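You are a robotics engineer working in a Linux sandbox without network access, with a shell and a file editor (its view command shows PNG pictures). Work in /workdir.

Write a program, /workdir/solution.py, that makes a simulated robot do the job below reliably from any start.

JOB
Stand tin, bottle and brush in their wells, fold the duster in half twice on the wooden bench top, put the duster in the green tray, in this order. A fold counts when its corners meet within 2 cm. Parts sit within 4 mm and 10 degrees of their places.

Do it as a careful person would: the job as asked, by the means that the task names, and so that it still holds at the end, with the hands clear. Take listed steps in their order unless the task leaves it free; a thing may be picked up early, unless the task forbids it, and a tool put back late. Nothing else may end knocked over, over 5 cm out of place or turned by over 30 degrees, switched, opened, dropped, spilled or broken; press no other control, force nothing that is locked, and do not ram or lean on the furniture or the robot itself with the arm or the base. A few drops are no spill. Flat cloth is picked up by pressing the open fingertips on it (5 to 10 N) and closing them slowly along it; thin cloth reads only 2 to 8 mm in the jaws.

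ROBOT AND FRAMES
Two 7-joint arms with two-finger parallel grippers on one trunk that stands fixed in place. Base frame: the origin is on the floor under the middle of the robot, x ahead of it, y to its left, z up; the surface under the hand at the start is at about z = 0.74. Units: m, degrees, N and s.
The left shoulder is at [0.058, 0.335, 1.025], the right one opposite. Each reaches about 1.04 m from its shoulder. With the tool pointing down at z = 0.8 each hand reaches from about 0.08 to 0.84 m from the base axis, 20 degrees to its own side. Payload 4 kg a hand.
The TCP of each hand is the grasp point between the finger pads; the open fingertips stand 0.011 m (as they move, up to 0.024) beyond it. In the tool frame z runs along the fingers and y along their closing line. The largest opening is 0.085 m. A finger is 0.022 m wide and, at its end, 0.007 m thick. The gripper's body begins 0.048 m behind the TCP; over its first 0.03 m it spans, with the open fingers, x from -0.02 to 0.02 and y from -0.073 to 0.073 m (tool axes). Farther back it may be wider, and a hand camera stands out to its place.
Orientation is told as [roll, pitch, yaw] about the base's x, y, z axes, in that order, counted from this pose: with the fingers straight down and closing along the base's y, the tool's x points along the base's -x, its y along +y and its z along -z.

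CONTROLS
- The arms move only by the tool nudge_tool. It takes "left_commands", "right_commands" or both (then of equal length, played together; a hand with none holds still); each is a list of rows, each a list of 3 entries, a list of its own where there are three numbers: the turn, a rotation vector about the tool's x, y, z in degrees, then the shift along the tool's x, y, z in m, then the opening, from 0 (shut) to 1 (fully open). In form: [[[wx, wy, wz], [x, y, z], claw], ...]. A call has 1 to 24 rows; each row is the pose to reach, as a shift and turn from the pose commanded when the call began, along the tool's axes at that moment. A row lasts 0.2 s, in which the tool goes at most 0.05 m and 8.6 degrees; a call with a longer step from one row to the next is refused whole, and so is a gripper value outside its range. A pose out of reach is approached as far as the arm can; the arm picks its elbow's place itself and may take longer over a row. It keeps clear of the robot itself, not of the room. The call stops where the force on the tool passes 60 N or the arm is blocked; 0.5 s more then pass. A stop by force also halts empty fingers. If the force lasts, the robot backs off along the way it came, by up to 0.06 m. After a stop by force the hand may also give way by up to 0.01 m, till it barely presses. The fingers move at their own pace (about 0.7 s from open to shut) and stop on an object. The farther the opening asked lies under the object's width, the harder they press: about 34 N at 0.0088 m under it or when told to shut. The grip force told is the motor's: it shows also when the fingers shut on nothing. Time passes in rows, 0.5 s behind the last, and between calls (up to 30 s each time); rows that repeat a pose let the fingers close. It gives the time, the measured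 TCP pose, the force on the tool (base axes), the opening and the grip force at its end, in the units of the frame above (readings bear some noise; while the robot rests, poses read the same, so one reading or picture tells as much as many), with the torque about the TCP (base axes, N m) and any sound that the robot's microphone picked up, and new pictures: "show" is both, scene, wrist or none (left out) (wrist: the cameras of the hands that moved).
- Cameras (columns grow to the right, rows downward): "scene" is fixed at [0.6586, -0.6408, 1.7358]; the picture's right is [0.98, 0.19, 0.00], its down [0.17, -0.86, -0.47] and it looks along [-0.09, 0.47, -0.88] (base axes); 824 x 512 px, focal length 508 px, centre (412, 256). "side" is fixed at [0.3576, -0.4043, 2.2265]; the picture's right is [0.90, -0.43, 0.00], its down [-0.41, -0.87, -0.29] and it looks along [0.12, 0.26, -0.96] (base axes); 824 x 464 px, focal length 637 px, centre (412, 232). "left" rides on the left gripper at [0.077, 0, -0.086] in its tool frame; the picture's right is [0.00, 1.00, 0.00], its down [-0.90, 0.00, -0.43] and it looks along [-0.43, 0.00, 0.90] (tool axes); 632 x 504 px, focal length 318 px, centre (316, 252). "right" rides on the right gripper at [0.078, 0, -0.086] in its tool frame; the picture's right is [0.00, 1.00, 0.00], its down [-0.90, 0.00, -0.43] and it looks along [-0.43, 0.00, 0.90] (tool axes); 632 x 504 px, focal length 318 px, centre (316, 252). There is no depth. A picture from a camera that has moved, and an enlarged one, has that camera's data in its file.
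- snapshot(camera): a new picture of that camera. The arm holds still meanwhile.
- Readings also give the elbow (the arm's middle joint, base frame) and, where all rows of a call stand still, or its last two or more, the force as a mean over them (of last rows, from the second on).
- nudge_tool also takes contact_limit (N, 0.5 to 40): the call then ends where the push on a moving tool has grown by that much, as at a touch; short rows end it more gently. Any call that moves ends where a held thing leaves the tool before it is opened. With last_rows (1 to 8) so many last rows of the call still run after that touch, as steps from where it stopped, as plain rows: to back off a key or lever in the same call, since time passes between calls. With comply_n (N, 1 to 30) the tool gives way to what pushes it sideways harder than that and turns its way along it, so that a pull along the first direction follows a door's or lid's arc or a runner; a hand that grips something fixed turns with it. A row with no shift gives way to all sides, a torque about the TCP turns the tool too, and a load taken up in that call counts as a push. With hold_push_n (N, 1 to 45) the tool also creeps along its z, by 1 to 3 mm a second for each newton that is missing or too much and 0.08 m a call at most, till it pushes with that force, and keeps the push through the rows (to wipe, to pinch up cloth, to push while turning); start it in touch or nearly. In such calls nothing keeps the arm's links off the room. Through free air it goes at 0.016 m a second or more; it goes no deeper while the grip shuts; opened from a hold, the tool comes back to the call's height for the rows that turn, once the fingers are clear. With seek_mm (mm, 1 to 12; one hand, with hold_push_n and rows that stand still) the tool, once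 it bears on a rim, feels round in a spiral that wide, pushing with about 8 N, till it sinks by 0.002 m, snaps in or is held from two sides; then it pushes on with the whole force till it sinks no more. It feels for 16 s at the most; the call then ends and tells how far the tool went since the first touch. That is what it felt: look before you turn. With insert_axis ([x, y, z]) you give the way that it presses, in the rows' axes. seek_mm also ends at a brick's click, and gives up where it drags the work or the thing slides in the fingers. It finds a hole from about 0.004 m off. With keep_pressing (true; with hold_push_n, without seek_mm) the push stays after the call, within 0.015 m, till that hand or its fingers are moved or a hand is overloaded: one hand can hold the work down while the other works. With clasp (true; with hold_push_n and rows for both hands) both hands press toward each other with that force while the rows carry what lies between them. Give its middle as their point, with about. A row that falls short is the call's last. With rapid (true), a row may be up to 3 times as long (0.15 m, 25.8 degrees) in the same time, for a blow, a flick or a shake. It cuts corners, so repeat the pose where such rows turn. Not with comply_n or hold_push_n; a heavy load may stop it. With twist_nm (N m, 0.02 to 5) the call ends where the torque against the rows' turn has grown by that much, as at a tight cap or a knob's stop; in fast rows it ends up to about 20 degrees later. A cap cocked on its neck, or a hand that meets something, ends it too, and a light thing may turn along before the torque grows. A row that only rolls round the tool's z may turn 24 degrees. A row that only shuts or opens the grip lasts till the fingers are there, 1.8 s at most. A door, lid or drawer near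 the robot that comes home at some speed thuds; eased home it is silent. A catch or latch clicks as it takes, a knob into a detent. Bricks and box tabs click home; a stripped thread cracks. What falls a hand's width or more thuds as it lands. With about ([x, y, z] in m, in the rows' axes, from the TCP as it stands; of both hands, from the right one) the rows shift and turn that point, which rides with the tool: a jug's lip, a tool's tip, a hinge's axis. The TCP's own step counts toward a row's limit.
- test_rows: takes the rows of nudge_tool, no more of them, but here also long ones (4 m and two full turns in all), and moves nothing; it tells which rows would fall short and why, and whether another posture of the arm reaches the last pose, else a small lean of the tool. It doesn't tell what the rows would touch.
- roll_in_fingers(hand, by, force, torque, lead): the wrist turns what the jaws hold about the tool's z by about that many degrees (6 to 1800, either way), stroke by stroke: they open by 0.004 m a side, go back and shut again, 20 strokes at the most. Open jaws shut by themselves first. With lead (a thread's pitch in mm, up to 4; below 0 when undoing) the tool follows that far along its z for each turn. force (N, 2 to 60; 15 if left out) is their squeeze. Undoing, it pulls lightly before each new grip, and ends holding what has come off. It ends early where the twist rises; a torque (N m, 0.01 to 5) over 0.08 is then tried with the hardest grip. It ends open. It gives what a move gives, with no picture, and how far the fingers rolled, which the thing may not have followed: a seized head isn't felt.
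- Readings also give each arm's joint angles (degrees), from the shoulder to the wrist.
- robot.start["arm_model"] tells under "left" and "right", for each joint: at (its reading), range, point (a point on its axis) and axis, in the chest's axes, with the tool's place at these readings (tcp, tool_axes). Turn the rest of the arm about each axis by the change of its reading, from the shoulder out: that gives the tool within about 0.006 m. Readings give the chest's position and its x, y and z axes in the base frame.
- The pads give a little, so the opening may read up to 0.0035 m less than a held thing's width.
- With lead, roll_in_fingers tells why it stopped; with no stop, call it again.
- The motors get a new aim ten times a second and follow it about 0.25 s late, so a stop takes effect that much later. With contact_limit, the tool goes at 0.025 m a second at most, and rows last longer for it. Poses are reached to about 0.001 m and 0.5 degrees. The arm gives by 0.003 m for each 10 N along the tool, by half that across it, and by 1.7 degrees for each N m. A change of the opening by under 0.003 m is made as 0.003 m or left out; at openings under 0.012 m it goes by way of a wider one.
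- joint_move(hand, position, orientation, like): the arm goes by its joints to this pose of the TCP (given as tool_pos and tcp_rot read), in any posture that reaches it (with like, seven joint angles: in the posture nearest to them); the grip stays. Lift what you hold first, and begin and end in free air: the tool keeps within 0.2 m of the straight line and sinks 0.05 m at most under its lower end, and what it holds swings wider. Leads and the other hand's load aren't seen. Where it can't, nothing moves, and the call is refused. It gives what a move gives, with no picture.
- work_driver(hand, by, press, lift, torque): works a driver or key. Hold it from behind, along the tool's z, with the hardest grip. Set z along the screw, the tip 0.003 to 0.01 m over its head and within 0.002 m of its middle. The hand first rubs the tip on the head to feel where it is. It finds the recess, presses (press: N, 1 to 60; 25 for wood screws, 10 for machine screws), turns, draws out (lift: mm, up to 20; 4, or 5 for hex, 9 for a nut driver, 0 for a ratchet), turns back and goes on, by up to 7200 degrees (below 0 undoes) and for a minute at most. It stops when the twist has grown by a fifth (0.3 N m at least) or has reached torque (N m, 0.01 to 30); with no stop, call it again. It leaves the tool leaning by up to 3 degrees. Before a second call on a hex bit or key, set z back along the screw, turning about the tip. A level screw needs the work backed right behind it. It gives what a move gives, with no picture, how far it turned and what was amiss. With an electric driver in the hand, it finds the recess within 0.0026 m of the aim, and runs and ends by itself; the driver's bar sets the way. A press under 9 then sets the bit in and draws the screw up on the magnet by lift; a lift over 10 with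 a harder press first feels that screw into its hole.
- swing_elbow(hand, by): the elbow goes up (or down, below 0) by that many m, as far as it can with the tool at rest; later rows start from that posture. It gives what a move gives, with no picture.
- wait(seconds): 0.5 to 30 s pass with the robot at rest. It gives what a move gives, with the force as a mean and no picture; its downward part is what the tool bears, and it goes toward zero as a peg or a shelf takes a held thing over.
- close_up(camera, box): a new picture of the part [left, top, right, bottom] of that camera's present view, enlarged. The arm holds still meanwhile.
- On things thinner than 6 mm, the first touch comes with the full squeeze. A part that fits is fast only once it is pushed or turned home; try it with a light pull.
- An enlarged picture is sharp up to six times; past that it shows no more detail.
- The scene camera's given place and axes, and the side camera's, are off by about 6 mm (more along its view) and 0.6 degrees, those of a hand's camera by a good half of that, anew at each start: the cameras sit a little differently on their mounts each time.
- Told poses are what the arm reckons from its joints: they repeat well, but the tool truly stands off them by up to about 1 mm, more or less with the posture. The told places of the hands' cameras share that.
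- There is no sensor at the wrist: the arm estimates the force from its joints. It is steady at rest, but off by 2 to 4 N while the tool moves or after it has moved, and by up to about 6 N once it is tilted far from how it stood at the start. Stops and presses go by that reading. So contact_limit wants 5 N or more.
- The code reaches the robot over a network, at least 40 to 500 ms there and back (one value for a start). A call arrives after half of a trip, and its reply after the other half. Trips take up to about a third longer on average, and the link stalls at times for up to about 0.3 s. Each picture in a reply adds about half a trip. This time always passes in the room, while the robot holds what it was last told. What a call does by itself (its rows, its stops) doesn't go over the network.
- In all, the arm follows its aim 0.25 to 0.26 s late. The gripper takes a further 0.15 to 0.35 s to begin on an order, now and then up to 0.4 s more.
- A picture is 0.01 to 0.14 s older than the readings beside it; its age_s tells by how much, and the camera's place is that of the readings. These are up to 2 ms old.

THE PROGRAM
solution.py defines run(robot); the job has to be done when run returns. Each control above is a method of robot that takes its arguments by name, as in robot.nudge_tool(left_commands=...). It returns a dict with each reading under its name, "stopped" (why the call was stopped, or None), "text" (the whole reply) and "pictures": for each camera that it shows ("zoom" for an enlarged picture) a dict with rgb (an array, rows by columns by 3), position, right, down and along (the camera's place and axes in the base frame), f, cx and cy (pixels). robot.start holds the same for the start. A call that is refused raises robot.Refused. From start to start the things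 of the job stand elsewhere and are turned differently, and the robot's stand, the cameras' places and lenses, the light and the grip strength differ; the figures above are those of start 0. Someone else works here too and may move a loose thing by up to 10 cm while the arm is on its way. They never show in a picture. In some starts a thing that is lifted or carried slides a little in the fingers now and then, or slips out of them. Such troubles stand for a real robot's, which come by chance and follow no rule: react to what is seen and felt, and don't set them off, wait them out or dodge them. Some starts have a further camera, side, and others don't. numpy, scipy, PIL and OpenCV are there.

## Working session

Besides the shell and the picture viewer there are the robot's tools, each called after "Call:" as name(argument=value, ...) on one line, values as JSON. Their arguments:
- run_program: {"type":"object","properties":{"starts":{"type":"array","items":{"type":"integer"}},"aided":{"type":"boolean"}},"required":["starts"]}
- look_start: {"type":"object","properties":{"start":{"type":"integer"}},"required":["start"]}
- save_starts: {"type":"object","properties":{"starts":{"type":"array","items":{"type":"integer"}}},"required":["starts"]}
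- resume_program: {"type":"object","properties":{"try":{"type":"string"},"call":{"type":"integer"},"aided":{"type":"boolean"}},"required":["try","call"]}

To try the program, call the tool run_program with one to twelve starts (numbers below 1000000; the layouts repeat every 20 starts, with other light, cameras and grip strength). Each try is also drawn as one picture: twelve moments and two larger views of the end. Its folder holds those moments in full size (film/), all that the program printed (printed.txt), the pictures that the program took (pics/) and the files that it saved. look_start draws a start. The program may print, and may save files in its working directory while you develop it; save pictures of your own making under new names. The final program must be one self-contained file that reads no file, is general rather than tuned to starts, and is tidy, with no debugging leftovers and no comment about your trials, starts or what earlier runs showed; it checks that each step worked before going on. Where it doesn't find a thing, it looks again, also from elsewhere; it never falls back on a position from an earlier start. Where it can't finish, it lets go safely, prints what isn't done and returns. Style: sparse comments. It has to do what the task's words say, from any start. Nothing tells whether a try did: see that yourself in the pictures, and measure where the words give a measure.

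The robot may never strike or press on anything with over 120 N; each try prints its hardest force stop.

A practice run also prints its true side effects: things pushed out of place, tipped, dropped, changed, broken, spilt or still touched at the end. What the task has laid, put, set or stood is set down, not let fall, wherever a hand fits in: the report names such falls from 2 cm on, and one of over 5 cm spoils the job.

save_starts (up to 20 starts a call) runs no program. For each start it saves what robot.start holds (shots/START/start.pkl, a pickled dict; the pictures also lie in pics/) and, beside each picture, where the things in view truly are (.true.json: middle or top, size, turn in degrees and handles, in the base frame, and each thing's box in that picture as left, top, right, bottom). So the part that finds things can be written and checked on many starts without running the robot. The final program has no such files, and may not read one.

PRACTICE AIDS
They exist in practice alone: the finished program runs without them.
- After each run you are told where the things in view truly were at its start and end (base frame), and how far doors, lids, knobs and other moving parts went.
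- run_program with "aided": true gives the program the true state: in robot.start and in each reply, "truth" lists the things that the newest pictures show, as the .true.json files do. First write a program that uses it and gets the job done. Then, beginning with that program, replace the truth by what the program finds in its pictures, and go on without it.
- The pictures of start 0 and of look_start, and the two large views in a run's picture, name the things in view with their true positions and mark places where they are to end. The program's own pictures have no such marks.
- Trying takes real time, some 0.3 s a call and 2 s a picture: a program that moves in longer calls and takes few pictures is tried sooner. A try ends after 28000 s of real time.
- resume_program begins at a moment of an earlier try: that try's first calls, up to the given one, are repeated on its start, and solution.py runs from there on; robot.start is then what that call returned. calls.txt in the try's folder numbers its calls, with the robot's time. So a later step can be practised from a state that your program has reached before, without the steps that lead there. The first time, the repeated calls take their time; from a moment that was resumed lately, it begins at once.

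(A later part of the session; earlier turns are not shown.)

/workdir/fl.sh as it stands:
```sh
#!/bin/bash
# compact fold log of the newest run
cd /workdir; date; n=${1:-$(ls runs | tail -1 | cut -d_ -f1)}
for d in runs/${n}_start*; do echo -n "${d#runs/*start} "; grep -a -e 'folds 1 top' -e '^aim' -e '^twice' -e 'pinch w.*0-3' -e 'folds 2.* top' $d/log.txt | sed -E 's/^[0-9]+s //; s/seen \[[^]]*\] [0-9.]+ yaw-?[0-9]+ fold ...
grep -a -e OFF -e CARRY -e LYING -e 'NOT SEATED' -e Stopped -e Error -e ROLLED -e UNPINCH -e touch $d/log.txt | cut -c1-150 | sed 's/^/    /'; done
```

Call:
run_program(starts=[560,561,562,564,567,569,570,571,586,598,611,617], aided=true)

```text
start 560: the program ran to its end; ended at 238 s after 143 calls; force stops 0; side effects: none; picture: runs/068_start560/film.png
truly, at the start (base frame, m): green tray middle [0.648, -0.282, 0.752], turned 2.0 degrees; polish tin middle [0.59, 0.267, 0.758], turned 67.0 degrees; oil bottle middle [0.762, 0.12, 0.789], turned -82.0 degrees; track brush middle [0.734, 0.186, 0.783], turned 8.0 degrees; duster middle [0.59, 0.01, 0.742], its own corners [[0.415, 0.149, 0.741], [0.448, -0.161, 0.741], [0.765, -0.126, 0.742], [0.73, 0.169, 0.741]], 98% lying open; wooden bench top top [0.611, -0.075, 0.74], turned 90.0 degrees; green tray top [0.608, -0.284, 0.744], turned 2.0 degrees; guide block middle [0.595, 0.405, 0.751], turned -90.0 degrees; guide block middle [0.665, 0.405, 0.751], turned -90.0 degrees; sash stile middle [0.665, 0.48, 0.8], turned -180.0 degrees; sash roller middle [0.57, 0.49, 0.758], turned -90.0 degrees; dust seal middle [0.49, 0.575, 0.752], turned -90.0 degrees; sash stile middle [0.665, 0.565, 0.8], turned -180.0 degrees; sash roller middle [0.57, 0.575,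 0.758], turned -90.0 degrees
truly, at the end (base frame, m): green tray middle [0.649, -0.281, 0.752], turned 2.0 degrees; polish tin middle [0.753, -0.339, 0.762], turned 66.0 degrees; oil bottle middle [0.751, -0.267, 0.793], turned -80.0 degrees; track brush middle [0.749, -0.208, 0.787], turned -79.0 degrees; duster middle [0.604, -0.277, 0.747], its own corners [[0.522, -0.205, 0.75], [0.528, -0.204, 0.745], [0.53, -0.2, 0.746], [0.533, -0.2, 0.749]], 26% lying open; wooden bench top top [0.611, -0.075, 0.74], turned 90.0 degrees; green tray top [0.609, -0.283, 0.744], turned 2.0 degrees; dust seal middle [0.49, 0.575, 0.752], turned -90.0 degrees; sash roller middle [0.57, 0.575, 0.758], turned -90.0 degrees; sash roller middle [0.57, 0.49, 0.758], turned -90.0 degrees; roller rail middle [0.455, 0.775, 0.762], turned -90.0 degrees; guide block middle [0.595, 0.405, 0.751], turned -90.0 degrees; sash stile middle [0.665, 0.565, 0.8], turned -180.0 degrees; sash stile middle [0.665, 0.48, 0.8], turned -180.0 degrees; guide block middle [0.665, 0.405, 0.751], turned -90.0 degrees; rivet carton middle [0.61, -0.56, 0.748], turned 0.0 degrees
truly, parts that move: brown card box inner wall turns from 90 (shut) to 0 (open) degrees: -0 at the start, -0 to -0 on the way, -0 at the end; brown card box left front ear turns from 90 (shut) to 0 (open) degrees: -0 at the start, -0 to -0 on the way, -0 at the end; brown card box wall top turns from 90 (shut) to 0 (open) degrees: -0 at the start, -0 to -0 on the way, -0 at the end; brown card box right front ear turns from 90 (shut) to 0 (open) degrees: -0 at the start, -0 to -0 on the way, -0 at the end; brown card box front wall turns from 90 (shut) to 0 (open) degrees: -0 at the start, -0 to -0 on the way, -0 at the end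; brown card box right side turns from 90 (shut) to 0 (open) degrees: 0 at the start, 0 to 0 on the way, 0 at the end

start 561: the program ran to its end; ended at 258 s after 143 calls; force stops 0; side effects: none; picture: runs/068_start561/film.png
truly, at the start (base frame, m): green tray middle [0.468, -0.291, 0.752], turned -12.0 degrees; polish tin middle [0.59, 0.321, 0.758], turned 74.0 degrees; oil bottle middle [0.46, 0.262, 0.789], turned 43.0 degrees; track brush middle [0.657, 0.092, 0.783], turned 143.0 degrees; duster middle [0.44, 0.06, 0.742], its own corners [[0.265, 0.199, 0.741], [0.298, -0.111, 0.741], [0.615, -0.076, 0.742], [0.579, 0.22, 0.741]], 98% lying open; wooden bench top top [0.462, -0.025, 0.74], turned 90.0 degrees; green tray top [0.429, -0.283, 0.744], turned -12.0 degrees; guide block middle [0.515, 0.455, 0.751], turned -90.0 degrees; guide block middle [0.445, 0.455, 0.751], turned -90.0 degrees; rivet carton middle [0.46, -0.51, 0.748], turned 0.0 degrees; sash stile middle [0.515, 0.53, 0.8], turned -180.0 degrees; roller carton middle [0.325, -0.51, 0.75], turned 0.0 degrees; sash roller middle [0.42, 0.54, 0.758], turned -90.0 degrees
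truly, at the end (base frame, m): green tray middle [0.467, -0.291, 0.752], turned -12.0 degrees; polish tin middle [0.554, -0.372, 0.762], turned 79.0 degrees; oil bottle middle [0.569, -0.301, 0.793], turned 43.0 degrees; track brush middle [0.582, -0.243, 0.787], turned 72.0 degrees; duster middle [0.425, -0.276, 0.747], its own corners [[0.362, -0.189, 0.75], [0.364, -0.19, 0.745], [0.364, -0.187, 0.747], [0.37, -0.187, 0.749]], 26% lying open; wooden bench top top [0.462, -0.025, 0.74], turned 90.0 degrees; green tray top [0.428, -0.283, 0.744], turned -12.0 degrees; dust seal middle [0.34, 0.625, 0.752], turned -90.0 degrees; sash roller middle [0.42, 0.54, 0.758], turned -90.0 degrees; sash roller middle [0.42, 0.625, 0.758], turned -90.0 degrees; sash stile middle [0.515, 0.53, 0.8], turned -180.0 degrees; sash stile middle [0.515, 0.615, 0.8], turned -180.0 degrees; guide block middle [0.445, 0.455, 0.751], turned -90.0 degrees; guide block middle [0.515, 0.455, 0.751], turned -90.0 degrees; roller carton middle [0.325, -0.51, 0.75], turned 0.0 degrees; rivet carton middle [0.46, -0.51, 0.748], turned 0.0 degrees
truly, parts that move: brown card box inner wall turns from 90 (shut) to 0 (open) degrees: -0 at the start, -0 to -0 on the way, -0 at the end; brown card box wall top turns from 90 (shut) to 0 (open) degrees: -0 at the start, -0 to -0 on the way, -0 at the end; brown card box right front ear turns from 90 (shut) to 0 (open) degrees: -0 at the start, -0 to -0 on the way, -0 at the end; brown card box front wall turns from 90 (shut) to 0 (open) degrees: -0 at the start, -0 to -0 on the way, -0 at the end; brown card box left front ear turns from 90 (shut) to 0 (open) degrees: -0 at the start, -0 to -0 on the way, -0 at the end; brown card box right side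 turns from 90 (shut) to 0 (open) degrees: 0 at the start, 0 to 0 on the way, 0 at the end

start 562: the program ran to its end; ended at 224 s after 139 calls; force stops 0; side effects: none; picture: runs/068_start562/film.png
truly, at the start (base frame, m): green tray middle [0.455, -0.293, 0.752], turned 175.0 degrees; polish tin middle [0.625, 0.127, 0.758], turned 172.0 degrees; oil bottle middle [0.592, 0.285, 0.789], turned 160.0 degrees; track brush middle [0.447, 0.225, 0.783], turned -116.0 degrees; duster middle [0.44, 0.01, 0.742], its own corners [[0.265, 0.149, 0.741], [0.298, -0.161, 0.741], [0.615, -0.126, 0.742], [0.579, 0.17, 0.741]], 98% lying open; wooden bench top top [0.462, -0.075, 0.74], turned 90.0 degrees; green tray top [0.495, -0.296, 0.744], turned 175.0 degrees; guide block middle [0.515, 0.405, 0.751], turned -90.0 degrees; guide block middle [0.445, 0.405, 0.751], turned -90.0 degrees; sash stile middle [0.515, 0.48, 0.8], turned -180.0 degrees; sash roller middle [0.42, 0.49, 0.758], turned -90.0 degrees; sash stile middle [0.515, 0.565, 0.8], turned -180.0 degrees; rivet carton middle [0.46, -0.56, 0.748], turned 0.0 degrees; sash roller middle [0.42, 0.575, 0.758], turned -90.0 degrees
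truly, at the end (base frame, m): green tray middle [0.456, -0.292, 0.752], turned 175.0 degrees; polish tin middle [0.361, -0.22, 0.762], turned -135.0 degrees; oil bottle middle [0.354, -0.293, 0.793], turned -169.0 degrees; track brush middle [0.349, -0.352, 0.787], turned -115.0 degrees; duster middle [0.494, -0.292, 0.747], its own corners [[0.422, -0.212, 0.75], [0.425, -0.214, 0.745], [0.428, -0.207, 0.747], [0.432, -0.208, 0.749]], 27% lying open; wooden bench top top [0.462, -0.075, 0.74], turned 90.0 degrees; green tray top [0.496, -0.296, 0.744], turned 175.0 degrees; dust seal middle [0.34, 0.575, 0.752], turned -90.0 degrees; sash roller middle [0.42, 0.575, 0.758], turned -90.0 degrees; sash roller middle [0.42, 0.49, 0.758], turned -90.0 degrees; sash stile middle [0.515, 0.565, 0.8], turned -180.0 degrees; sash stile middle [0.515, 0.48, 0.8], turned -180.0 degrees; guide block middle [0.445, 0.405, 0.751], turned -90.0 degrees; roller rail middle [0.305, 0.775, 0.762], turned -90.0 degrees; guide block middle [0.515, 0.405, 0.751], turned -90.0 degrees; rivet carton middle [0.46, -0.56, 0.748], turned 0.0 degrees
truly, parts that move: brown card box inner wall turns from 90 (shut) to 0 (open) degrees: -0 at the start, -0 to -0 on the way, -0 at the end; brown card box wall top turns from 90 (shut) to 0 (open) degrees: -0 at the start, -0 to -0 on the way, -0 at the end; brown card box right front ear turns from 90 (shut) to 0 (open) degrees: -0 at the start, -0 to -0 on the way, -0 at the end; brown card box front wall turns from 90 (shut) to 0 (open) degrees: -0 at the start, -0 to -0 on the way, -0 at the end; brown card box left front ear turns from 90 (shut) to 0 (open) degrees: -0 at the start, -0 to -0 on the way, -0 at the end; brown card box right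 side turns from 90 (shut) to 0 (open) degrees: 0 at the start, 0 to 0 on the way, 0 at the end

start 564: the program ran to its end; ended at 293 s after 133 calls; force stops 0; side effects: none; picture: runs/068_start564/film.png
truly, at the start (base frame, m): green tray middle [0.568, -0.292, 0.752], turned -13.0 degrees; polish tin middle [0.636, 0.297, 0.758], turned 44.0 degrees; oil bottle middle [0.748, 0.117, 0.789], turned 124.0 degrees; track brush middle [0.395, 0.236, 0.783], turned -50.0 degrees; duster middle [0.54, 0.06, 0.742], its own corners [[0.365, 0.199, 0.741], [0.398, -0.111, 0.741], [0.715, -0.076, 0.742], [0.68, 0.219, 0.741]], 98% lying open; wooden bench top top [0.561, -0.025, 0.74], turned 90.0 degrees; green tray top [0.529, -0.283, 0.744], turned -13.0 degrees; guide block middle [0.545, 0.455, 0.751], turned -90.0 degrees; guide block middle [0.615, 0.455, 0.751], turned -90.0 degrees; sash stile middle [0.615, 0.53, 0.8], turned -180.0 degrees; sash roller middle [0.52, 0.54, 0.758], turned -90.0 degrees
truly, at the end (base frame, m): green tray middle [0.568, -0.292, 0.752], turned -13.0 degrees; polish tin middle [0.654, -0.374, 0.762], turned 42.0 degrees; oil bottle middle [0.67, -0.304, 0.793], turned 123.0 degrees; track brush middle [0.683, -0.245, 0.787], turned -53.0 degrees; duster middle [0.527, -0.277, 0.747], its own corners [[0.467, -0.188, 0.75], [0.472, -0.188, 0.745], [0.475, -0.183, 0.746], [0.478, -0.185, 0.749]], 27% lying open; wooden bench top top [0.561, -0.025, 0.74], turned 90.0 degrees; green tray top [0.529, -0.283, 0.744], turned -13.0 degrees; dust seal middle [0.44, 0.625, 0.752], turned -90.0 degrees; sash roller middle [0.52, 0.54, 0.758], turned -90.0 degrees; sash roller middle [0.52, 0.625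, 0.758], turned -90.0 degrees; guide block middle [0.545, 0.455, 0.751], turned -90.0 degrees; sash stile middle [0.615, 0.53, 0.8], turned -180.0 degrees; sash stile middle [0.615, 0.615, 0.8], turned -180.0 degrees; roller rail middle [0.405, 0.825, 0.762], turned -90.0 degrees; guide block middle [0.615, 0.455, 0.751], turned -90.0 degrees; roller carton middle [0.425, -0.51, 0.75], turned 0.0 degrees
truly, parts that move: brown card box inner wall turns from 90 (shut) to 0 (open) degrees: -0 at the start, -0 to -0 on the way, -0 at the end; brown card box wall top turns from 90 (shut) to 0 (open) degrees: -0 at the start, -0 to -0 on the way, -0 at the end; brown card box left front ear turns from 90 (shut) to 0 (open) degrees: -0 at the start, -0 to -0 on the way, -0 at the end; brown card box front wall turns from 90 (shut) to 0 (open) degrees: -0 at the start, -0 to -0 on the way, -0 at the end

start 567: the program ran to its end; ended at 268 s after 136 calls; force stops 0; side effects: none; picture: runs/068_start567/film.png
truly, at the start (base frame, m): green tray middle [0.504, -0.207, 0.752], turned 28.0 degrees; polish tin middle [0.669, 0.391, 0.758], turned -16.0 degrees; oil bottle middle [0.511, 0.344, 0.789], turned 26.0 degrees; track brush middle [0.587, 0.393, 0.783], turned -108.0 degrees; duster middle [0.49, 0.16, 0.742], its own corners [[0.315, 0.299, 0.741], [0.348, -0.011, 0.741], [0.665, 0.024, 0.742], [0.63, 0.319, 0.741]], 98% lying open; wooden bench top top [0.511, 0.075, 0.74], turned 90.0 degrees; green tray top [0.469, -0.226, 0.744], turned 28.0 degrees; guide block middle [0.495, 0.555, 0.751], turned -90.0 degrees; guide block middle [0.565, 0.555, 0.751], turned -90.0 degrees; sash stile middle [0.565, 0.63, 0.8],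 turned -180.0 degrees
truly, at the end (base frame, m): green tray middle [0.504, -0.207, 0.752], turned 28.0 degrees; polish tin middle [0.623, -0.213, 0.762], turned -16.0 degrees; oil bottle middle [0.59, -0.15, 0.793], turned 29.0 degrees; track brush middle [0.561, -0.098, 0.787], turned -146.0 degrees; duster middle [0.467, -0.221, 0.747], its own corners [[0.365, -0.187, 0.75], [0.367, -0.192, 0.745], [0.367, -0.183, 0.746], [0.37, -0.181, 0.749]], 27% lying open; wooden bench top top [0.511, 0.075, 0.74], turned 90.0 degrees; green tray top [0.469, -0.226, 0.744], turned 28.0 degrees; sash roller middle [0.47, 0.64, 0.758], turned -90.0 degrees; guide block middle [0.495, 0.555, 0.751], turned -90.0 degrees; dust seal middle [0.39, 0.725, 0.752], turned -90.0 degrees; sash stile middle [0.565, 0.63, 0.8], turned -180.0 degrees; sash roller middle [0.47, 0.725, 0.758], turned -90.0 degrees; guide block middle [0.565, 0.555, 0.751], turned -90.0 degrees; sash stile middle [0.565, 0.715, 0.8], turned -180.0 degrees; roller carton middle [0.375, -0.41, 0.75], turned 0.0 degrees; rivet carton middle [0.51, -0.41, 0.748], turned 0.0 degrees
truly, parts that move: brown card box right front ear turns from 90 (shut) to 0 (open) degrees: -0 at the start, -0 to -0 on the way, -0 at the end; brown card box wall top turns from 90 (shut) to 0 (open) degrees: -0 at the start, -0 to -0 on the way, -0 at the end; brown card box inner wall turns from 90 (shut) to 0 (open) degrees: -0 at the start, -0 to -0 on the way, -0 at the end; brown card box front wall turns from 90 (shut) to 0 (open) degrees: -0 at the start, -0 to -0 on the way, -0 at the end; brown card box right side turns from 90 (shut) to 0 (open) degrees: 0 at the start, 0 to 0 on the way, 0 at the end; brown card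 box left front ear turns from 90 (shut) to 0 (open) degrees: -0 at the start, -0 to -0 on the way, -0 at the end

start 569: the program ran to its end; ended at 229 s after 143 calls; force stops 0; side effects: none; picture: runs/068_start569/film.png
truly, at the start (base frame, m): green tray middle [0.503, -0.374, 0.752], turned 17.0 degrees; polish tin middle [0.578, 0.279, 0.758], turned -29.0 degrees; oil bottle middle [0.584, 0.155, 0.789], turned -88.0 degrees; track brush middle [0.673, 0.169, 0.783], turned -168.0 degrees; duster middle [0.49, -0.04, 0.742], its own corners [[0.315, 0.099, 0.741], [0.348, -0.211, 0.741], [0.665, -0.176, 0.742], [0.629, 0.12, 0.741]], 98% lying open; wooden bench top top [0.512, -0.125, 0.74], turned 90.0 degrees; green tray top [0.465, -0.386, 0.744], turned 17.0 degrees; guide block middle [0.495, 0.355, 0.751], turned -90.0 degrees; guide block middle [0.565, 0.355, 0.751], turned -90.0 degrees; sash stile middle [0.565, 0.43, 0.8], turned -180.0 degrees
truly, at the end (base frame, m): green tray middle [0.503, -0.373, 0.752], turned 18.0 degrees; polish tin middle [0.618, -0.401, 0.762], turned -20.0 degrees; oil bottle middle [0.596, -0.332, 0.793], turned -81.0 degrees; track brush middle [0.579, -0.275, 0.787], turned 88.0 degrees; duster middle [0.465, -0.38, 0.747], its own corners [[0.372, -0.324, 0.75], [0.375, -0.331, 0.745], [0.375, -0.323, 0.746], [0.379, -0.321, 0.749]], 26% lying open; wooden bench top top [0.512, -0.125, 0.74], turned 90.0 degrees; green tray top [0.465, -0.385, 0.744], turned 18.0 degrees; dust seal middle [0.39, 0.525, 0.752], turned -90.0 degrees; sash roller middle [0.47, 0.525, 0.758], turned -90.0 degrees; roller rail middle [0.355, 0.725, 0.762], turned -90.0 degrees; sash roller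 middle [0.47, 0.44, 0.758], turned -90.0 degrees; sash stile middle [0.565, 0.515, 0.8], turned -180.0 degrees; sash stile middle [0.565, 0.43, 0.8], turned -180.0 degrees; guide block middle [0.495, 0.355, 0.751], turned -90.0 degrees; guide block middle [0.565, 0.355, 0.751], turned -90.0 degrees; roller carton middle [0.375, -0.61, 0.75], turned 0.0 degrees

start 570: the program ran to its end; ended at 286 s after 175 calls; force stops 0; side effects: none; picture: runs/068_start570/film.png
truly, at the start (base frame, m): green tray middle [0.505, -0.244, 0.752], turned -115.0 degrees; polish tin middle [0.597, 0.314, 0.758], turned -12.0 degrees; oil bottle middle [0.414, 0.282, 0.789], turned 178.0 degrees; track brush middle [0.536, 0.379, 0.783], turned -32.0 degrees; duster middle [0.49, 0.11, 0.742], its own corners [[0.315, 0.249, 0.741], [0.348, -0.061, 0.741], [0.665, -0.026, 0.742], [0.63, 0.269, 0.741]], 98% lying open; wooden bench top top [0.511, 0.025, 0.74], turned 90.0 degrees; green tray top [0.522, -0.208, 0.744], turned -115.0 degrees; guide block middle [0.495, 0.505, 0.751], turned -90.0 degrees; guide block middle [0.565, 0.505, 0.751], turned -90.0 degrees; sash stile middle [0.565, 0.58, 0.8], turned -180.0 degrees
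truly, at the end (base frame, m): green tray middle [0.505, -0.244, 0.752], turned -116.0 degrees; polish tin middle [0.404, -0.309, 0.762], turned 2.0 degrees; oil bottle middle [0.469, -0.34, 0.793], turned 146.0 degrees; track brush middle [0.524, -0.366, 0.787], turned -42.0 degrees; duster middle [0.52, -0.204, 0.748], its own corners [[0.416, -0.241, 0.75], [0.423, -0.24, 0.745], [0.418, -0.232, 0.746], [0.419, -0.226, 0.749]], 27% lying open; wooden bench top top [0.511, 0.025, 0.74], turned 90.0 degrees; green tray top [0.522, -0.208, 0.744], turned -116.0 degrees; sash roller middle [0.47, 0.59, 0.758], turned -90.0 degrees; guide block middle [0.495, 0.505, 0.751], turned -90.0 degrees; sash roller middle [0.47, 0.675, 0.758], turned -90.0 degrees; sash stile middle [0.565, 0.58, 0.8], turned -180.0 degrees; sash stile middle [0.565, 0.665, 0.8], turned -180.0 degrees; guide block middle [0.565, 0.505, 0.751], turned -90.0 degrees; roller rail middle [0.355, 0.875, 0.762], turned -90.0 degrees; rivet carton middle [0.51, -0.46, 0.748], turned 0.0 degrees; roller carton middle [0.375, -0.46, 0.75], turned 0.0 degrees
truly, parts that move: brown card box inner wall turns from 90 (shut) to 0 (open) degrees: -0 at the start, -0 to -0 on the way, -0 at the end; brown card box wall top turns from 90 (shut) to 0 (open) degrees: -0 at the start, -0 to -0 on the way, -0 at the end; brown card box right front ear turns from 90 (shut) to 0 (open) degrees: -0 at the start, -0 to -0 on the way, -0 at the end; brown card box front wall turns from 90 (shut) to 0 (open) degrees: -0 at the start, -0 to -0 on the way, -0 at the end; brown card box left front ear turns from 90 (shut) to 0 (open) degrees: -0 at the start, -0 to -0 on the way, -0 at the end; brown card box right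 side turns from 90 (shut) to 0 (open) degrees: 0 at the start, 0 to 0 on the way, 0 at the end

start 571: the program ran to its end; ended at 260 s after 153 calls; force stops 0; side effects: none; picture: runs/068_start571/film.png
truly, at the start (base frame, m): green tray middle [0.592, -0.261, 0.752], turned -25.0 degrees; polish tin middle [0.736, 0.301, 0.758], turned -75.0 degrees; oil bottle middle [0.498, 0.342, 0.789], turned 33.0 degrees; track brush middle [0.659, 0.369, 0.783], turned -75.0 degrees; duster middle [0.54, 0.11, 0.742], its own corners [[0.365, 0.249, 0.741], [0.398, -0.061, 0.741], [0.715, -0.026, 0.742], [0.68, 0.269, 0.741]], 98% lying open; wooden bench top top [0.561, 0.025, 0.74], turned 90.0 degrees; green tray top [0.556, -0.244, 0.744], turned -25.0 degrees; guide block middle [0.545, 0.505, 0.751], turned -90.0 degrees; guide block middle [0.615, 0.505, 0.751], turned -90.0 degrees; sash stile middle [0.615, 0.58, 0.8], turned -180.0 degrees; sash roller middle [0.52, 0.59, 0.758], turned -90.0 degrees; rivet carton middle [0.56, -0.46, 0.748], turned 0.0 degrees; roller carton middle [0.425, -0.46, 0.75], turned 0.0 degrees; sash stile middle [0.615, 0.665, 0.8], turned -180.0 degrees; sash roller middle [0.52, 0.675, 0.758], turned -90.0 degrees; dust seal middle [0.44, 0.675, 0.752], turned -90.0 degrees
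truly, at the end (base frame, m): green tray middle [0.591, -0.261, 0.752], turned -25.0 degrees; polish tin middle [0.657, -0.359, 0.762], turned -91.0 degrees; oil bottle middle [0.688, -0.294, 0.793], turned 29.0 degrees; track brush middle [0.713, -0.241, 0.787], turned 163.0 degrees; duster middle [0.553, -0.241, 0.747], its own corners [[0.514, -0.14, 0.75], [0.514, -0.142, 0.745], [0.518, -0.139, 0.746], [0.522, -0.141, 0.749]], 27% lying open; wooden bench top top [0.561, 0.025, 0.74], turned 90.0 degrees; green tray top [0.555, -0.244, 0.744], turned -25.0 degrees; dust seal middle [0.44, 0.675, 0.752], turned -90.0 degrees; sash roller middle [0.52, 0.59, 0.758], turned -90.0 degrees; guide block middle [0.545, 0.505, 0.751], turned -90.0 degrees; sash roller middle [0.52, 0.675, 0.758], turned -90.0 degrees; sash stile middle [0.615, 0.58, 0.8], turned -180.0 degrees; sash stile middle [0.615, 0.665, 0.8], turned -180.0 degrees; guide block middle [0.615, 0.505, 0.751], turned -90.0 degrees; rivet carton middle [0.56, -0.46, 0.748], turned 0.0 degrees; roller carton middle [0.425, -0.46, 0.75], turned 0.0 degrees
truly, parts that move: brown card box inner wall turns from 90 (shut) to 0 (open) degrees: -0 at the start, -0 to -0 on the way, -0 at the end; brown card box wall top turns from 90 (shut) to 0 (open) degrees: -0 at the start, -0 to -0 on the way, -0 at the end; brown card box left front ear turns from 90 (shut) to 0 (open) degrees: -0 at the start, -0 to -0 on the way, -0 at the end; brown card box front wall turns from 90 (shut) to 0 (open) degrees: -0 at the start, -0 to -0 on the way, -0 at the end; brown card box right front ear turns from 90 (shut) to 0 (open) degrees: -0 at the start, -0 to -0 on the way, -0 at the end; brown card box right side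 turns from 90 (shut) to 0 (open) degrees: 0 at the start, 0 to 0 on the way, 0 at the end

start 586: the program ran to its end; ended at 265 s after 136 calls; force stops 0; side effects: none; picture: runs/068_start586/film.png
truly, at the start (base frame, m): green tray middle [0.604, -0.267, 0.752], turned 81.0 degrees; polish tin middle [0.722, 0.235, 0.758], turned 105.0 degrees; oil bottle middle [0.44, 0.272, 0.789], turned -83.0 degrees; track brush middle [0.608, 0.289, 0.783], turned 14.0 degrees; duster middle [0.54, 0.06, 0.742], its own corners [[0.365, 0.199, 0.741], [0.398, -0.111, 0.741], [0.715, -0.076, 0.742], [0.68, 0.219, 0.741]], 98% lying open; wooden bench top top [0.561, -0.025, 0.74], turned 90.0 degrees; green tray top [0.598, -0.306, 0.744], turned 81.0 degrees; dust seal middle [0.44, 0.625, 0.752], turned -90.0 degrees; sash roller middle [0.52, 0.54, 0.758], turned -90.0 degrees; sash roller middle [0.52, 0.625, 0.758], turned -90.0 degrees; rivet carton middle [0.56, -0.51, 0.748], turned 0.0 degrees; roller carton middle [0.425, -0.51, 0.75], turned 0.0 degrees; roller rail middle [0.405, 0.825, 0.762], turned -90.0 degrees; sash stile middle [0.615, 0.615, 0.8], turned -180.0 degrees; sash stile middle [0.615, 0.53, 0.8], turned -180.0 degrees; guide block middle [0.545, 0.455, 0.751], turned -90.0 degrees
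truly, at the end (base frame, m): green tray middle [0.605, -0.266, 0.752], turned 81.0 degrees; polish tin middle [0.682, -0.174, 0.762], turned 108.0 degrees; oil bottle middle [0.61, -0.163, 0.793], turned -103.0 degrees; track brush middle [0.552, -0.154, 0.787], turned 14.0 degrees; duster middle [0.598, -0.303, 0.748], its own corners [[0.507, -0.364, 0.75], [0.512, -0.363, 0.745], [0.507, -0.359, 0.746], [0.507, -0.355, 0.749]], 26% lying open; wooden bench top top [0.561, -0.025, 0.74], turned 90.0 degrees; green tray top [0.598, -0.305, 0.744], turned 81.0 degrees; sash roller middle [0.52, 0.54, 0.758], turned -90.0 degrees; guide block middle [0.545, 0.455, 0.751], turned -90.0 degrees; sash stile middle [0.615, 0.53, 0.8], turned -180.0 degrees; guide block middle [0.615, 0.455, 0.751], turned -90.0 degrees; rivet carton middle [0.56, -0.51, 0.748], turned 0.0 degrees; roller carton middle [0.425, -0.51, 0.75], turned 0.0 degrees
truly, parts that move: brown card box inner wall turns from 90 (shut) to 0 (open) degrees: -0 at the start, -0 to -0 on the way, -0 at the end; brown card box right front ear turns from 90 (shut) to 0 (open) degrees: -0 at the start, -0 to -0 on the way, -0 at the end; brown card box wall top turns from 90 (shut) to 0 (open) degrees: -0 at the start, -0 to -0 on the way, -0 at the end; brown card box front wall turns from 90 (shut) to 0 (open) degrees: -0 at the start, -0 to -0 on the way, -0 at the end; brown card box right side turns from 90 (shut) to 0 (open) degrees: 0 at the start, 0 to 0 on the way, 0 at the end; brown card box left front ear turns from 90 (shut) to 0 (open) degrees: -0 at the start, -0 to -0 on the way, -0 at the end

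start 598: the program ran to its end; ended at 253 s after 157 calls; force stops 0; side effects: none; picture: runs/068_start598/film.png
truly, at the start (base frame, m): green tray middle [0.589, -0.331, 0.752], turned 150.0 degrees; polish tin middle [0.755, 0.189, 0.758], turned -116.0 degrees; oil bottle middle [0.536, 0.246, 0.789], turned -117.0 degrees; track brush middle [0.731, 0.028, 0.783], turned -98.0 degrees; duster middle [0.54, 0.01, 0.742], its own corners [[0.365, 0.149, 0.741], [0.398, -0.161, 0.741], [0.715, -0.126, 0.742], [0.679, 0.17, 0.741]], 98% lying open; wooden bench top top [0.562, -0.075, 0.74], turned 90.0 degrees; green tray top [0.624, -0.351, 0.744], turned 150.0 degrees; guide block middle [0.545, 0.405, 0.751], turned -90.0 degrees; guide block middle [0.615, 0.405, 0.751], turned -90.0 degrees; sash stile middle [0.615, 0.48, 0.8], turned -180.0 degrees
truly, at the end (base frame, m): green tray middle [0.589, -0.331, 0.752], turned 150.0 degrees; polish tin middle [0.531, -0.226, 0.762], turned -119.0 degrees; oil bottle middle [0.496, -0.288, 0.793], turned -114.0 degrees; track brush middle [0.466, -0.34, 0.787], turned -88.0 degrees; duster middle [0.621, -0.345, 0.747], its own corners [[0.586, -0.242, 0.75], [0.59, -0.245, 0.745], [0.592, -0.241, 0.747], [0.597, -0.243, 0.749]], 27% lying open; wooden bench top top [0.562, -0.075, 0.74], turned 90.0 degrees; green tray top [0.624, -0.351, 0.744], turned 150.0 degrees; dust seal middle [0.44, 0.575, 0.752], turned -90.0 degrees; sash roller middle [0.52, 0.575, 0.758], turned -90.0 degrees; sash roller middle [0.52, 0.49, 0.758], turned -90.0 degrees; sash stile middle [0.615, 0.565, 0.8], turned -180.0 degrees; sash stile middle [0.615, 0.48, 0.8], turned -180.0 degrees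; guide block middle [0.545, 0.405, 0.751], turned -90.0 degrees; rivet carton middle [0.56, -0.56, 0.748], turned 0.0 degrees; guide block middle [0.615, 0.405, 0.751], turned -90.0 degrees; roller carton middle [0.425, -0.56, 0.75], turned 0.0 degrees
truly, parts that move: brown card box inner wall turns from 90 (shut) to 0 (open) degrees: -0 at the start, -0 to -0 on the way, -0 at the end; brown card box right front ear turns from 90 (shut) to 0 (open) degrees: -0 at the start, -0 to -0 on the way, -0 at the end; brown card box wall top turns from 90 (shut) to 0 (open) degrees: -0 at the start, -0 to -0 on the way, -0 at the end; brown card box front wall turns from 90 (shut) to 0 (open) degrees: -0 at the start, -0 to -0 on the way, -0 at the end; brown card box right side turns from 90 (shut) to 0 (open) degrees: 0 at the start, 0 to 0 on the way, 0 at the end; brown card box left front ear turns from 90 (shut) to 0 (open) degrees: -0 at the start, -0 to -0 on the way, -0 at the end

start 611: the program ran to its end; ended at 302 s after 153 calls; force stops 0; side effects: none; picture: runs/068_start611/film.png
truly, at the start (base frame, m): green tray middle [0.592, -0.261, 0.752], turned -25.0 degrees; polish tin middle [0.736, 0.301, 0.758], turned -75.0 degrees; oil bottle middle [0.498, 0.342, 0.789], turned 33.0 degrees; track brush middle [0.659, 0.369, 0.783], turned -75.0 degrees; duster middle [0.54, 0.11, 0.742], its own corners [[0.365, 0.249, 0.741], [0.398, -0.061, 0.741], [0.715, -0.026, 0.742], [0.68, 0.269, 0.741]], 98% lying open; wooden bench top top [0.561, 0.025, 0.74], turned 90.0 degrees; green tray top [0.556, -0.244, 0.744], turned -25.0 degrees; rivet carton middle [0.56, -0.46, 0.748], turned 0.0 degrees; roller carton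 middle [0.425, -0.46, 0.75], turned 0.0 degrees; guide block middle [0.545, 0.505, 0.751], turned -90.0 degrees; guide block middle [0.615, 0.505, 0.751], turned -90.0 degrees; sash stile middle [0.615, 0.58, 0.8], turned -180.0 degrees
truly, at the end (base frame, m): green tray middle [0.592, -0.26, 0.752], turned -25.0 degrees; polish tin middle [0.659, -0.359, 0.762], turned -90.0 degrees; oil bottle middle [0.69, -0.293, 0.793], turned 29.0 degrees; track brush middle [0.715, -0.239, 0.787], turned 163.0 degrees; duster middle [0.553, -0.241, 0.747], its own corners [[0.516, -0.14, 0.749], [0.515, -0.143, 0.745], [0.518, -0.139, 0.746], [0.522, -0.141, 0.749]], 27% lying open; wooden bench top top [0.561, 0.025, 0.74], turned 90.0 degrees; green tray top [0.556, -0.244, 0.744], turned -25.0 degrees; dust seal middle [0.44, 0.675, 0.752], turned -90.0 degrees; sash roller middle [0.52, 0.59, 0.758], turned -90.0 degrees; guide block middle [0.545, 0.505, 0.751], turned -90.0 degrees; sash roller middle [0.52, 0.675, 0.758], turned -90.0 degrees; sash stile middle [0.615, 0.58, 0.8], turned -180.0 degrees; sash stile middle [0.615, 0.665, 0.8], turned -180.0 degrees; guide block middle [0.615, 0.505, 0.751], turned -90.0 degrees; rivet carton middle [0.56, -0.46, 0.748], turned 0.0 degrees; roller carton middle [0.425, -0.46, 0.75], turned 0.0 degrees
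truly, parts that move: brown card box inner wall turns from 90 (shut) to 0 (open) degrees: -0 at the start, -0 to -0 on the way, -0 at the end; brown card box left front ear turns from 90 (shut) to 0 (open) degrees: -0 at the start, -0 to -0 on the way, -0 at the end; brown card box wall top turns from 90 (shut) to 0 (open) degrees: -0 at the start, -0 to -0 on the way, -0 at the end; brown card box front wall turns from 90 (shut) to 0 (open) degrees: -0 at the start, -0 to -0 on the way, -0 at the end; brown card box right front ear turns from 90 (shut) to 0 (open) degrees: -0 at the start, -0 to -0 on the way, -0 at the end; brown card box right side turns from 90 (shut) to 0 (open) degrees: 0 at the start, 0 to 0 on the way, 0 at the end

start 617: the program ran to its end; ended at 221 s after 132 calls; force stops 0; side effects: none; picture: runs/068_start617/film.png
truly, at the start (base frame, m): green tray middle [0.533, -0.279, 0.752], turned -21.0 degrees; polish tin middle [0.543, 0.279, 0.758], turned 126.0 degrees; oil bottle middle [0.742, 0.243, 0.789], turned -64.0 degrees; track brush middle [0.638, 0.269, 0.783], turned 138.0 degrees; duster middle [0.54, 0.06, 0.742], its own corners [[0.365, 0.199, 0.741], [0.398, -0.111, 0.741], [0.715, -0.076, 0.742], [0.679, 0.22, 0.741]], 98% lying open; wooden bench top top [0.562, -0.025, 0.74], turned 90.0 degrees; green tray top [0.496, -0.264, 0.744], turned -21.0 degrees; guide block middle [0.545, 0.455, 0.751], turned -90.0 degrees; guide block middle [0.615, 0.455, 0.751], turned -90.0 degrees; sash stile middle [0.615, 0.53, 0.8], turned -180.0 degrees; sash roller middle [0.52, 0.54, 0.758], turned -90.0 degrees
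truly, at the end (base frame, m): green tray middle [0.531, -0.281, 0.752], turned -21.0 degrees; polish tin middle [0.604, -0.376, 0.762], turned 134.0 degrees; oil bottle middle [0.63, -0.308, 0.793], turned -67.0 degrees; track brush middle [0.652, -0.253, 0.787], turned 20.0 degrees; duster middle [0.539, 0.069, 0.75], its own corners [[0.475, 0.162, 0.742], [0.477, 0.156, 0.741], [0.533, 0.105, 0.741], [0.573, 0.175, 0.741]], 31% lying open; wooden bench top top [0.562, -0.025, 0.74], turned 90.0 degrees; green tray top [0.494, -0.267, 0.744], turned -21.0 degrees; roller carton middle [0.425, -0.51, 0.75], turned 0.0 degrees; brown card box right front ear middle [0.402, -0.681, 0.741], turned to -0.0 degrees (shut 90.0, open 0.0); brown card box inner wall middle [0.515, -0.621, 0.741], turned to -0.0 degrees (shut 90.0, open 0.0); brown card box wall top middle [0.515, -0.65, 0.741], turned to -0.0 degrees (shut 90.0, open 0.0); rivet carton middle [0.56, -0.51, 0.748], turned 0.0 degrees; brown card box front wall middle [0.515, -0.68, 0.741], turned to -0.0 degrees (shut 90.0, open 0.0); brown card box right side middle [0.402, -0.798, 0.741], turned to 0.0 degrees (shut 90.0, open 0.0); brown card box middle [0.515, -0.798, 0.741], turned -180.0 degrees; brown card box left front ear middle [0.628, -0.681, 0.741], turned to -0.0 degrees (shut 90.0, open 0.0)
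truly, parts that move: brown card box inner wall turns from 90 (shut) to 0 (open) degrees: -0 at the start, -0 to -0 on the way, -0 at the end; brown card box wall top turns from 90 (shut) to 0 (open) degrees: -0 at the start, -0 to -0 on the way, -0 at the end; brown card box left front ear turns from 90 (shut) to 0 (open) degrees: -0 at the start, -0 to -0 on the way, -0 at the end; brown card box front wall turns from 90 (shut) to 0 (open) degrees: -0 at the start, -0 to -0 on the way, -0 at the end; brown card box right front ear turns from 90 (shut) to 0 (open) degrees: -0 at the start, -0 to -0 on the way, -0 at the end; brown card box right side turns from 90 (shut) to 0 (open) degrees: 0 at the start, 0 to 0 on the way, 0 at the end
```

```bash
cd /workdir && cp v/final_b.py solution.py && ./fl.sh
```

```text
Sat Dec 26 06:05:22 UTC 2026
560 1 0-3(-8 2 1) 1-2(-1 0 2)|twice [-0.5  0.1]|aim 17.0 17.0 top 21.6 along 3.5/2.6|w3.6/6.0|2 MAX 18 0-3(-17 -5 -1) 1-2(-5 -7 -1) 3-2(4 2 3)|2 T87 MAX 12|

561 1 0-3(-7 3 1) 1-2(-3 0 2)|twice [-1.  -0.1]|aim 17.2 15.6 top 20.6 along 3.0/1.5|w4.4/4.4|2 MAX 13 0-3(-11 -1 1) 1-2(-4 -8 -1) 3-2(5 1 3)|2 T87 MAX 8|

    82s bottle touch 7 w33.7 inhand[-0.1 -0.1 16. ] tilt0 z4 well[0.2 1.2]
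562 1 0-3(-7 2 1) 1-2(-2 0 2)|twice [0.5 0.5]|aim 15.9 18.1 top 22.6 along 1.2/0.2|w3.6/5.3|2 MAX 19 0-3(-14 -4 1) 1-2(-8 -14 -2) 3-2(4 0 2)|2 T84 MAX 11|

    32s tin CARRY True 49.6->49.1
    36s tin touch 7 w49.1 inhand[-9.7 -0.  31. ] tilt1 z4 well[0.1 1.6]
564 1 0-3(-8 2 1) 1-2(-1 0 2)|twice [-1.5  0.1]|aim 18.1 15.8 top 20.3 along 1.7/0.7|w4.2/6.8|2 MAX 14 0-3(-14 0 1) 1-2(-7 -9 -1) 3-2(3 -2 3)|2 T87 MAX 11|

567 1 0-3(-8 1 1) 1-2(-1 -1 2)|twice [-1.4  0.1]|aim 17.5 14.8 top 19.3 along 1.3/1.4|w3.5/6.8|2 MAX 15 0-3(-13 0 1) 1-2(-8 -8 -2) 3-2(4 0 2)|2 T90 MAX 12|

    85s bottle touch 15 w33.7 inhand[-0.7  0.2 10.7] tilt0 z18 well[0.8 0.2]
569 1 0-3(-8 2 1) 1-2(-3 0 2)|twice [-0.8 -0.8]|aim 18.4 14.9 top 20.4 along 0.1/-0.8|w3.2/5.8|2 MAX 13 0-3(-13 0 1) 1-2(-5 -8 -1) 3-2(5 0 3)|2 T93 MAX 11|

570 1 0-3(-9 1 1) 1-2(-3 1 2)|twice [ 0.9 -0.8]|aim 19.2 13.2 top 19.3 along 1.2/0.3|w3.6/3.2|2 MAX 19 0-3(-16 1 0) 1-2(-11 -9 -2) 3-2(6 -1 2)|2 T89 MAX 15|

    51s tin let go NOT SEATED w60.5 inhand[ -6.   -0.4 126.5] tilt0 z4 well[-0.8 -0.5]
    141s brush let go NOT SEATED w32.3 inhand[  2.7   0.  108.7] tilt0 z4 well[ -1.4 158.4]
571 1 0-3(-8 1 1) 1-2(-2 0 2)|twice [-0.8  0.2]|aim 18.6 15.0 top 20.0 along 0.1/-0.3|w6.1/5.8|2 MAX 14 0-3(-12 -4 1) 1-2(-5 -8 -1) 3-2(4 2 3)|2 T83 MAX 9|

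    121s brush touch 15 w22.0 inhand[ 3.8 -0.5  9.6] tilt1 z20 well[-1.  -2.6]
586 1 0-3(-8 3 1) 1-2(-2 1 2)|twice [0.2 1.3]|aim 17.4 15.1 top 20.2 along 3.4/1.4|w6.5/6.0|2 MAX 14 0-3(-14 0 1) 1-2(-4 -5 -1) 3-2(6 1 3)|2 T90 MAX 10|

598 1 0-3(-9 1 1) 1-2(-2 -1 2)|twice [-1.1 -1.7]|aim 18.9 15.7 top 21.2 along 0.1/0.2|w6.0/3.6|2 MAX 15 0-3(-15 -2 1) 1-2(-5 -8 -1) 3-2(6 1 3)|2 T89 MAX 11|

    OFF 22s right 1 0 [718. 134. 828.] -159 [41. 16.] [ 41  58   2  71  52  14 -66] stopped in row 2 (right hand): the held thing left the tool; stopped i
    22s tin CARRY False 49.6->39.2
    26s tin let go NOT SEATED w60.4 inhand[-56.6  23.8 141.5] tilt0 z0 well[183.3 333.5]
    OFF 66s right 1 0 [533. 245. 843.] -129 [8. 9.] [ 41  66 -34  39  34  68 -12] stopped in row 2 (right hand): the held thing left the tool; stopped in 
    66s bottle CARRY False 33.6->23.6
    70s bottle let go NOT SEATED w44.4 inhand[-15.    5.  152.2] tilt0 z0 well[ 38.3 528.9]
611 1 0-3(-8 2 0) 1-2(-3 0 1)|twice [0.2 0.5]|aim 16.9 15.8 top 21.3 along -0.5/-1.4|w3.6/4.8|2 MAX 13 0-3(-10 -1 1) 1-2(-3 -9 -1) 3-2(5 1 3)|2 T84 MAX 8|

617 1 0-3(-7 2 1) 1-2(-2 0 2)|twice [0.5 1. ]|aim 17.9 16.5 top 21.0 along -1.8/-2.7|w2.7/2.4|

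    75s bottle touch 20 w33.5 inhand[-1.8 -0.4 14.8] tilt1 z20 well[ 1.2 -2. ]
    121s brush touch 16 w22.0 inhand[ 2.8 -0.1  8.7] tilt1 z20 well[-1.3 -2. ]
    Stopped: the duster does not lie neatly. Not done: fold the duster twice, put the duster in the tray
```

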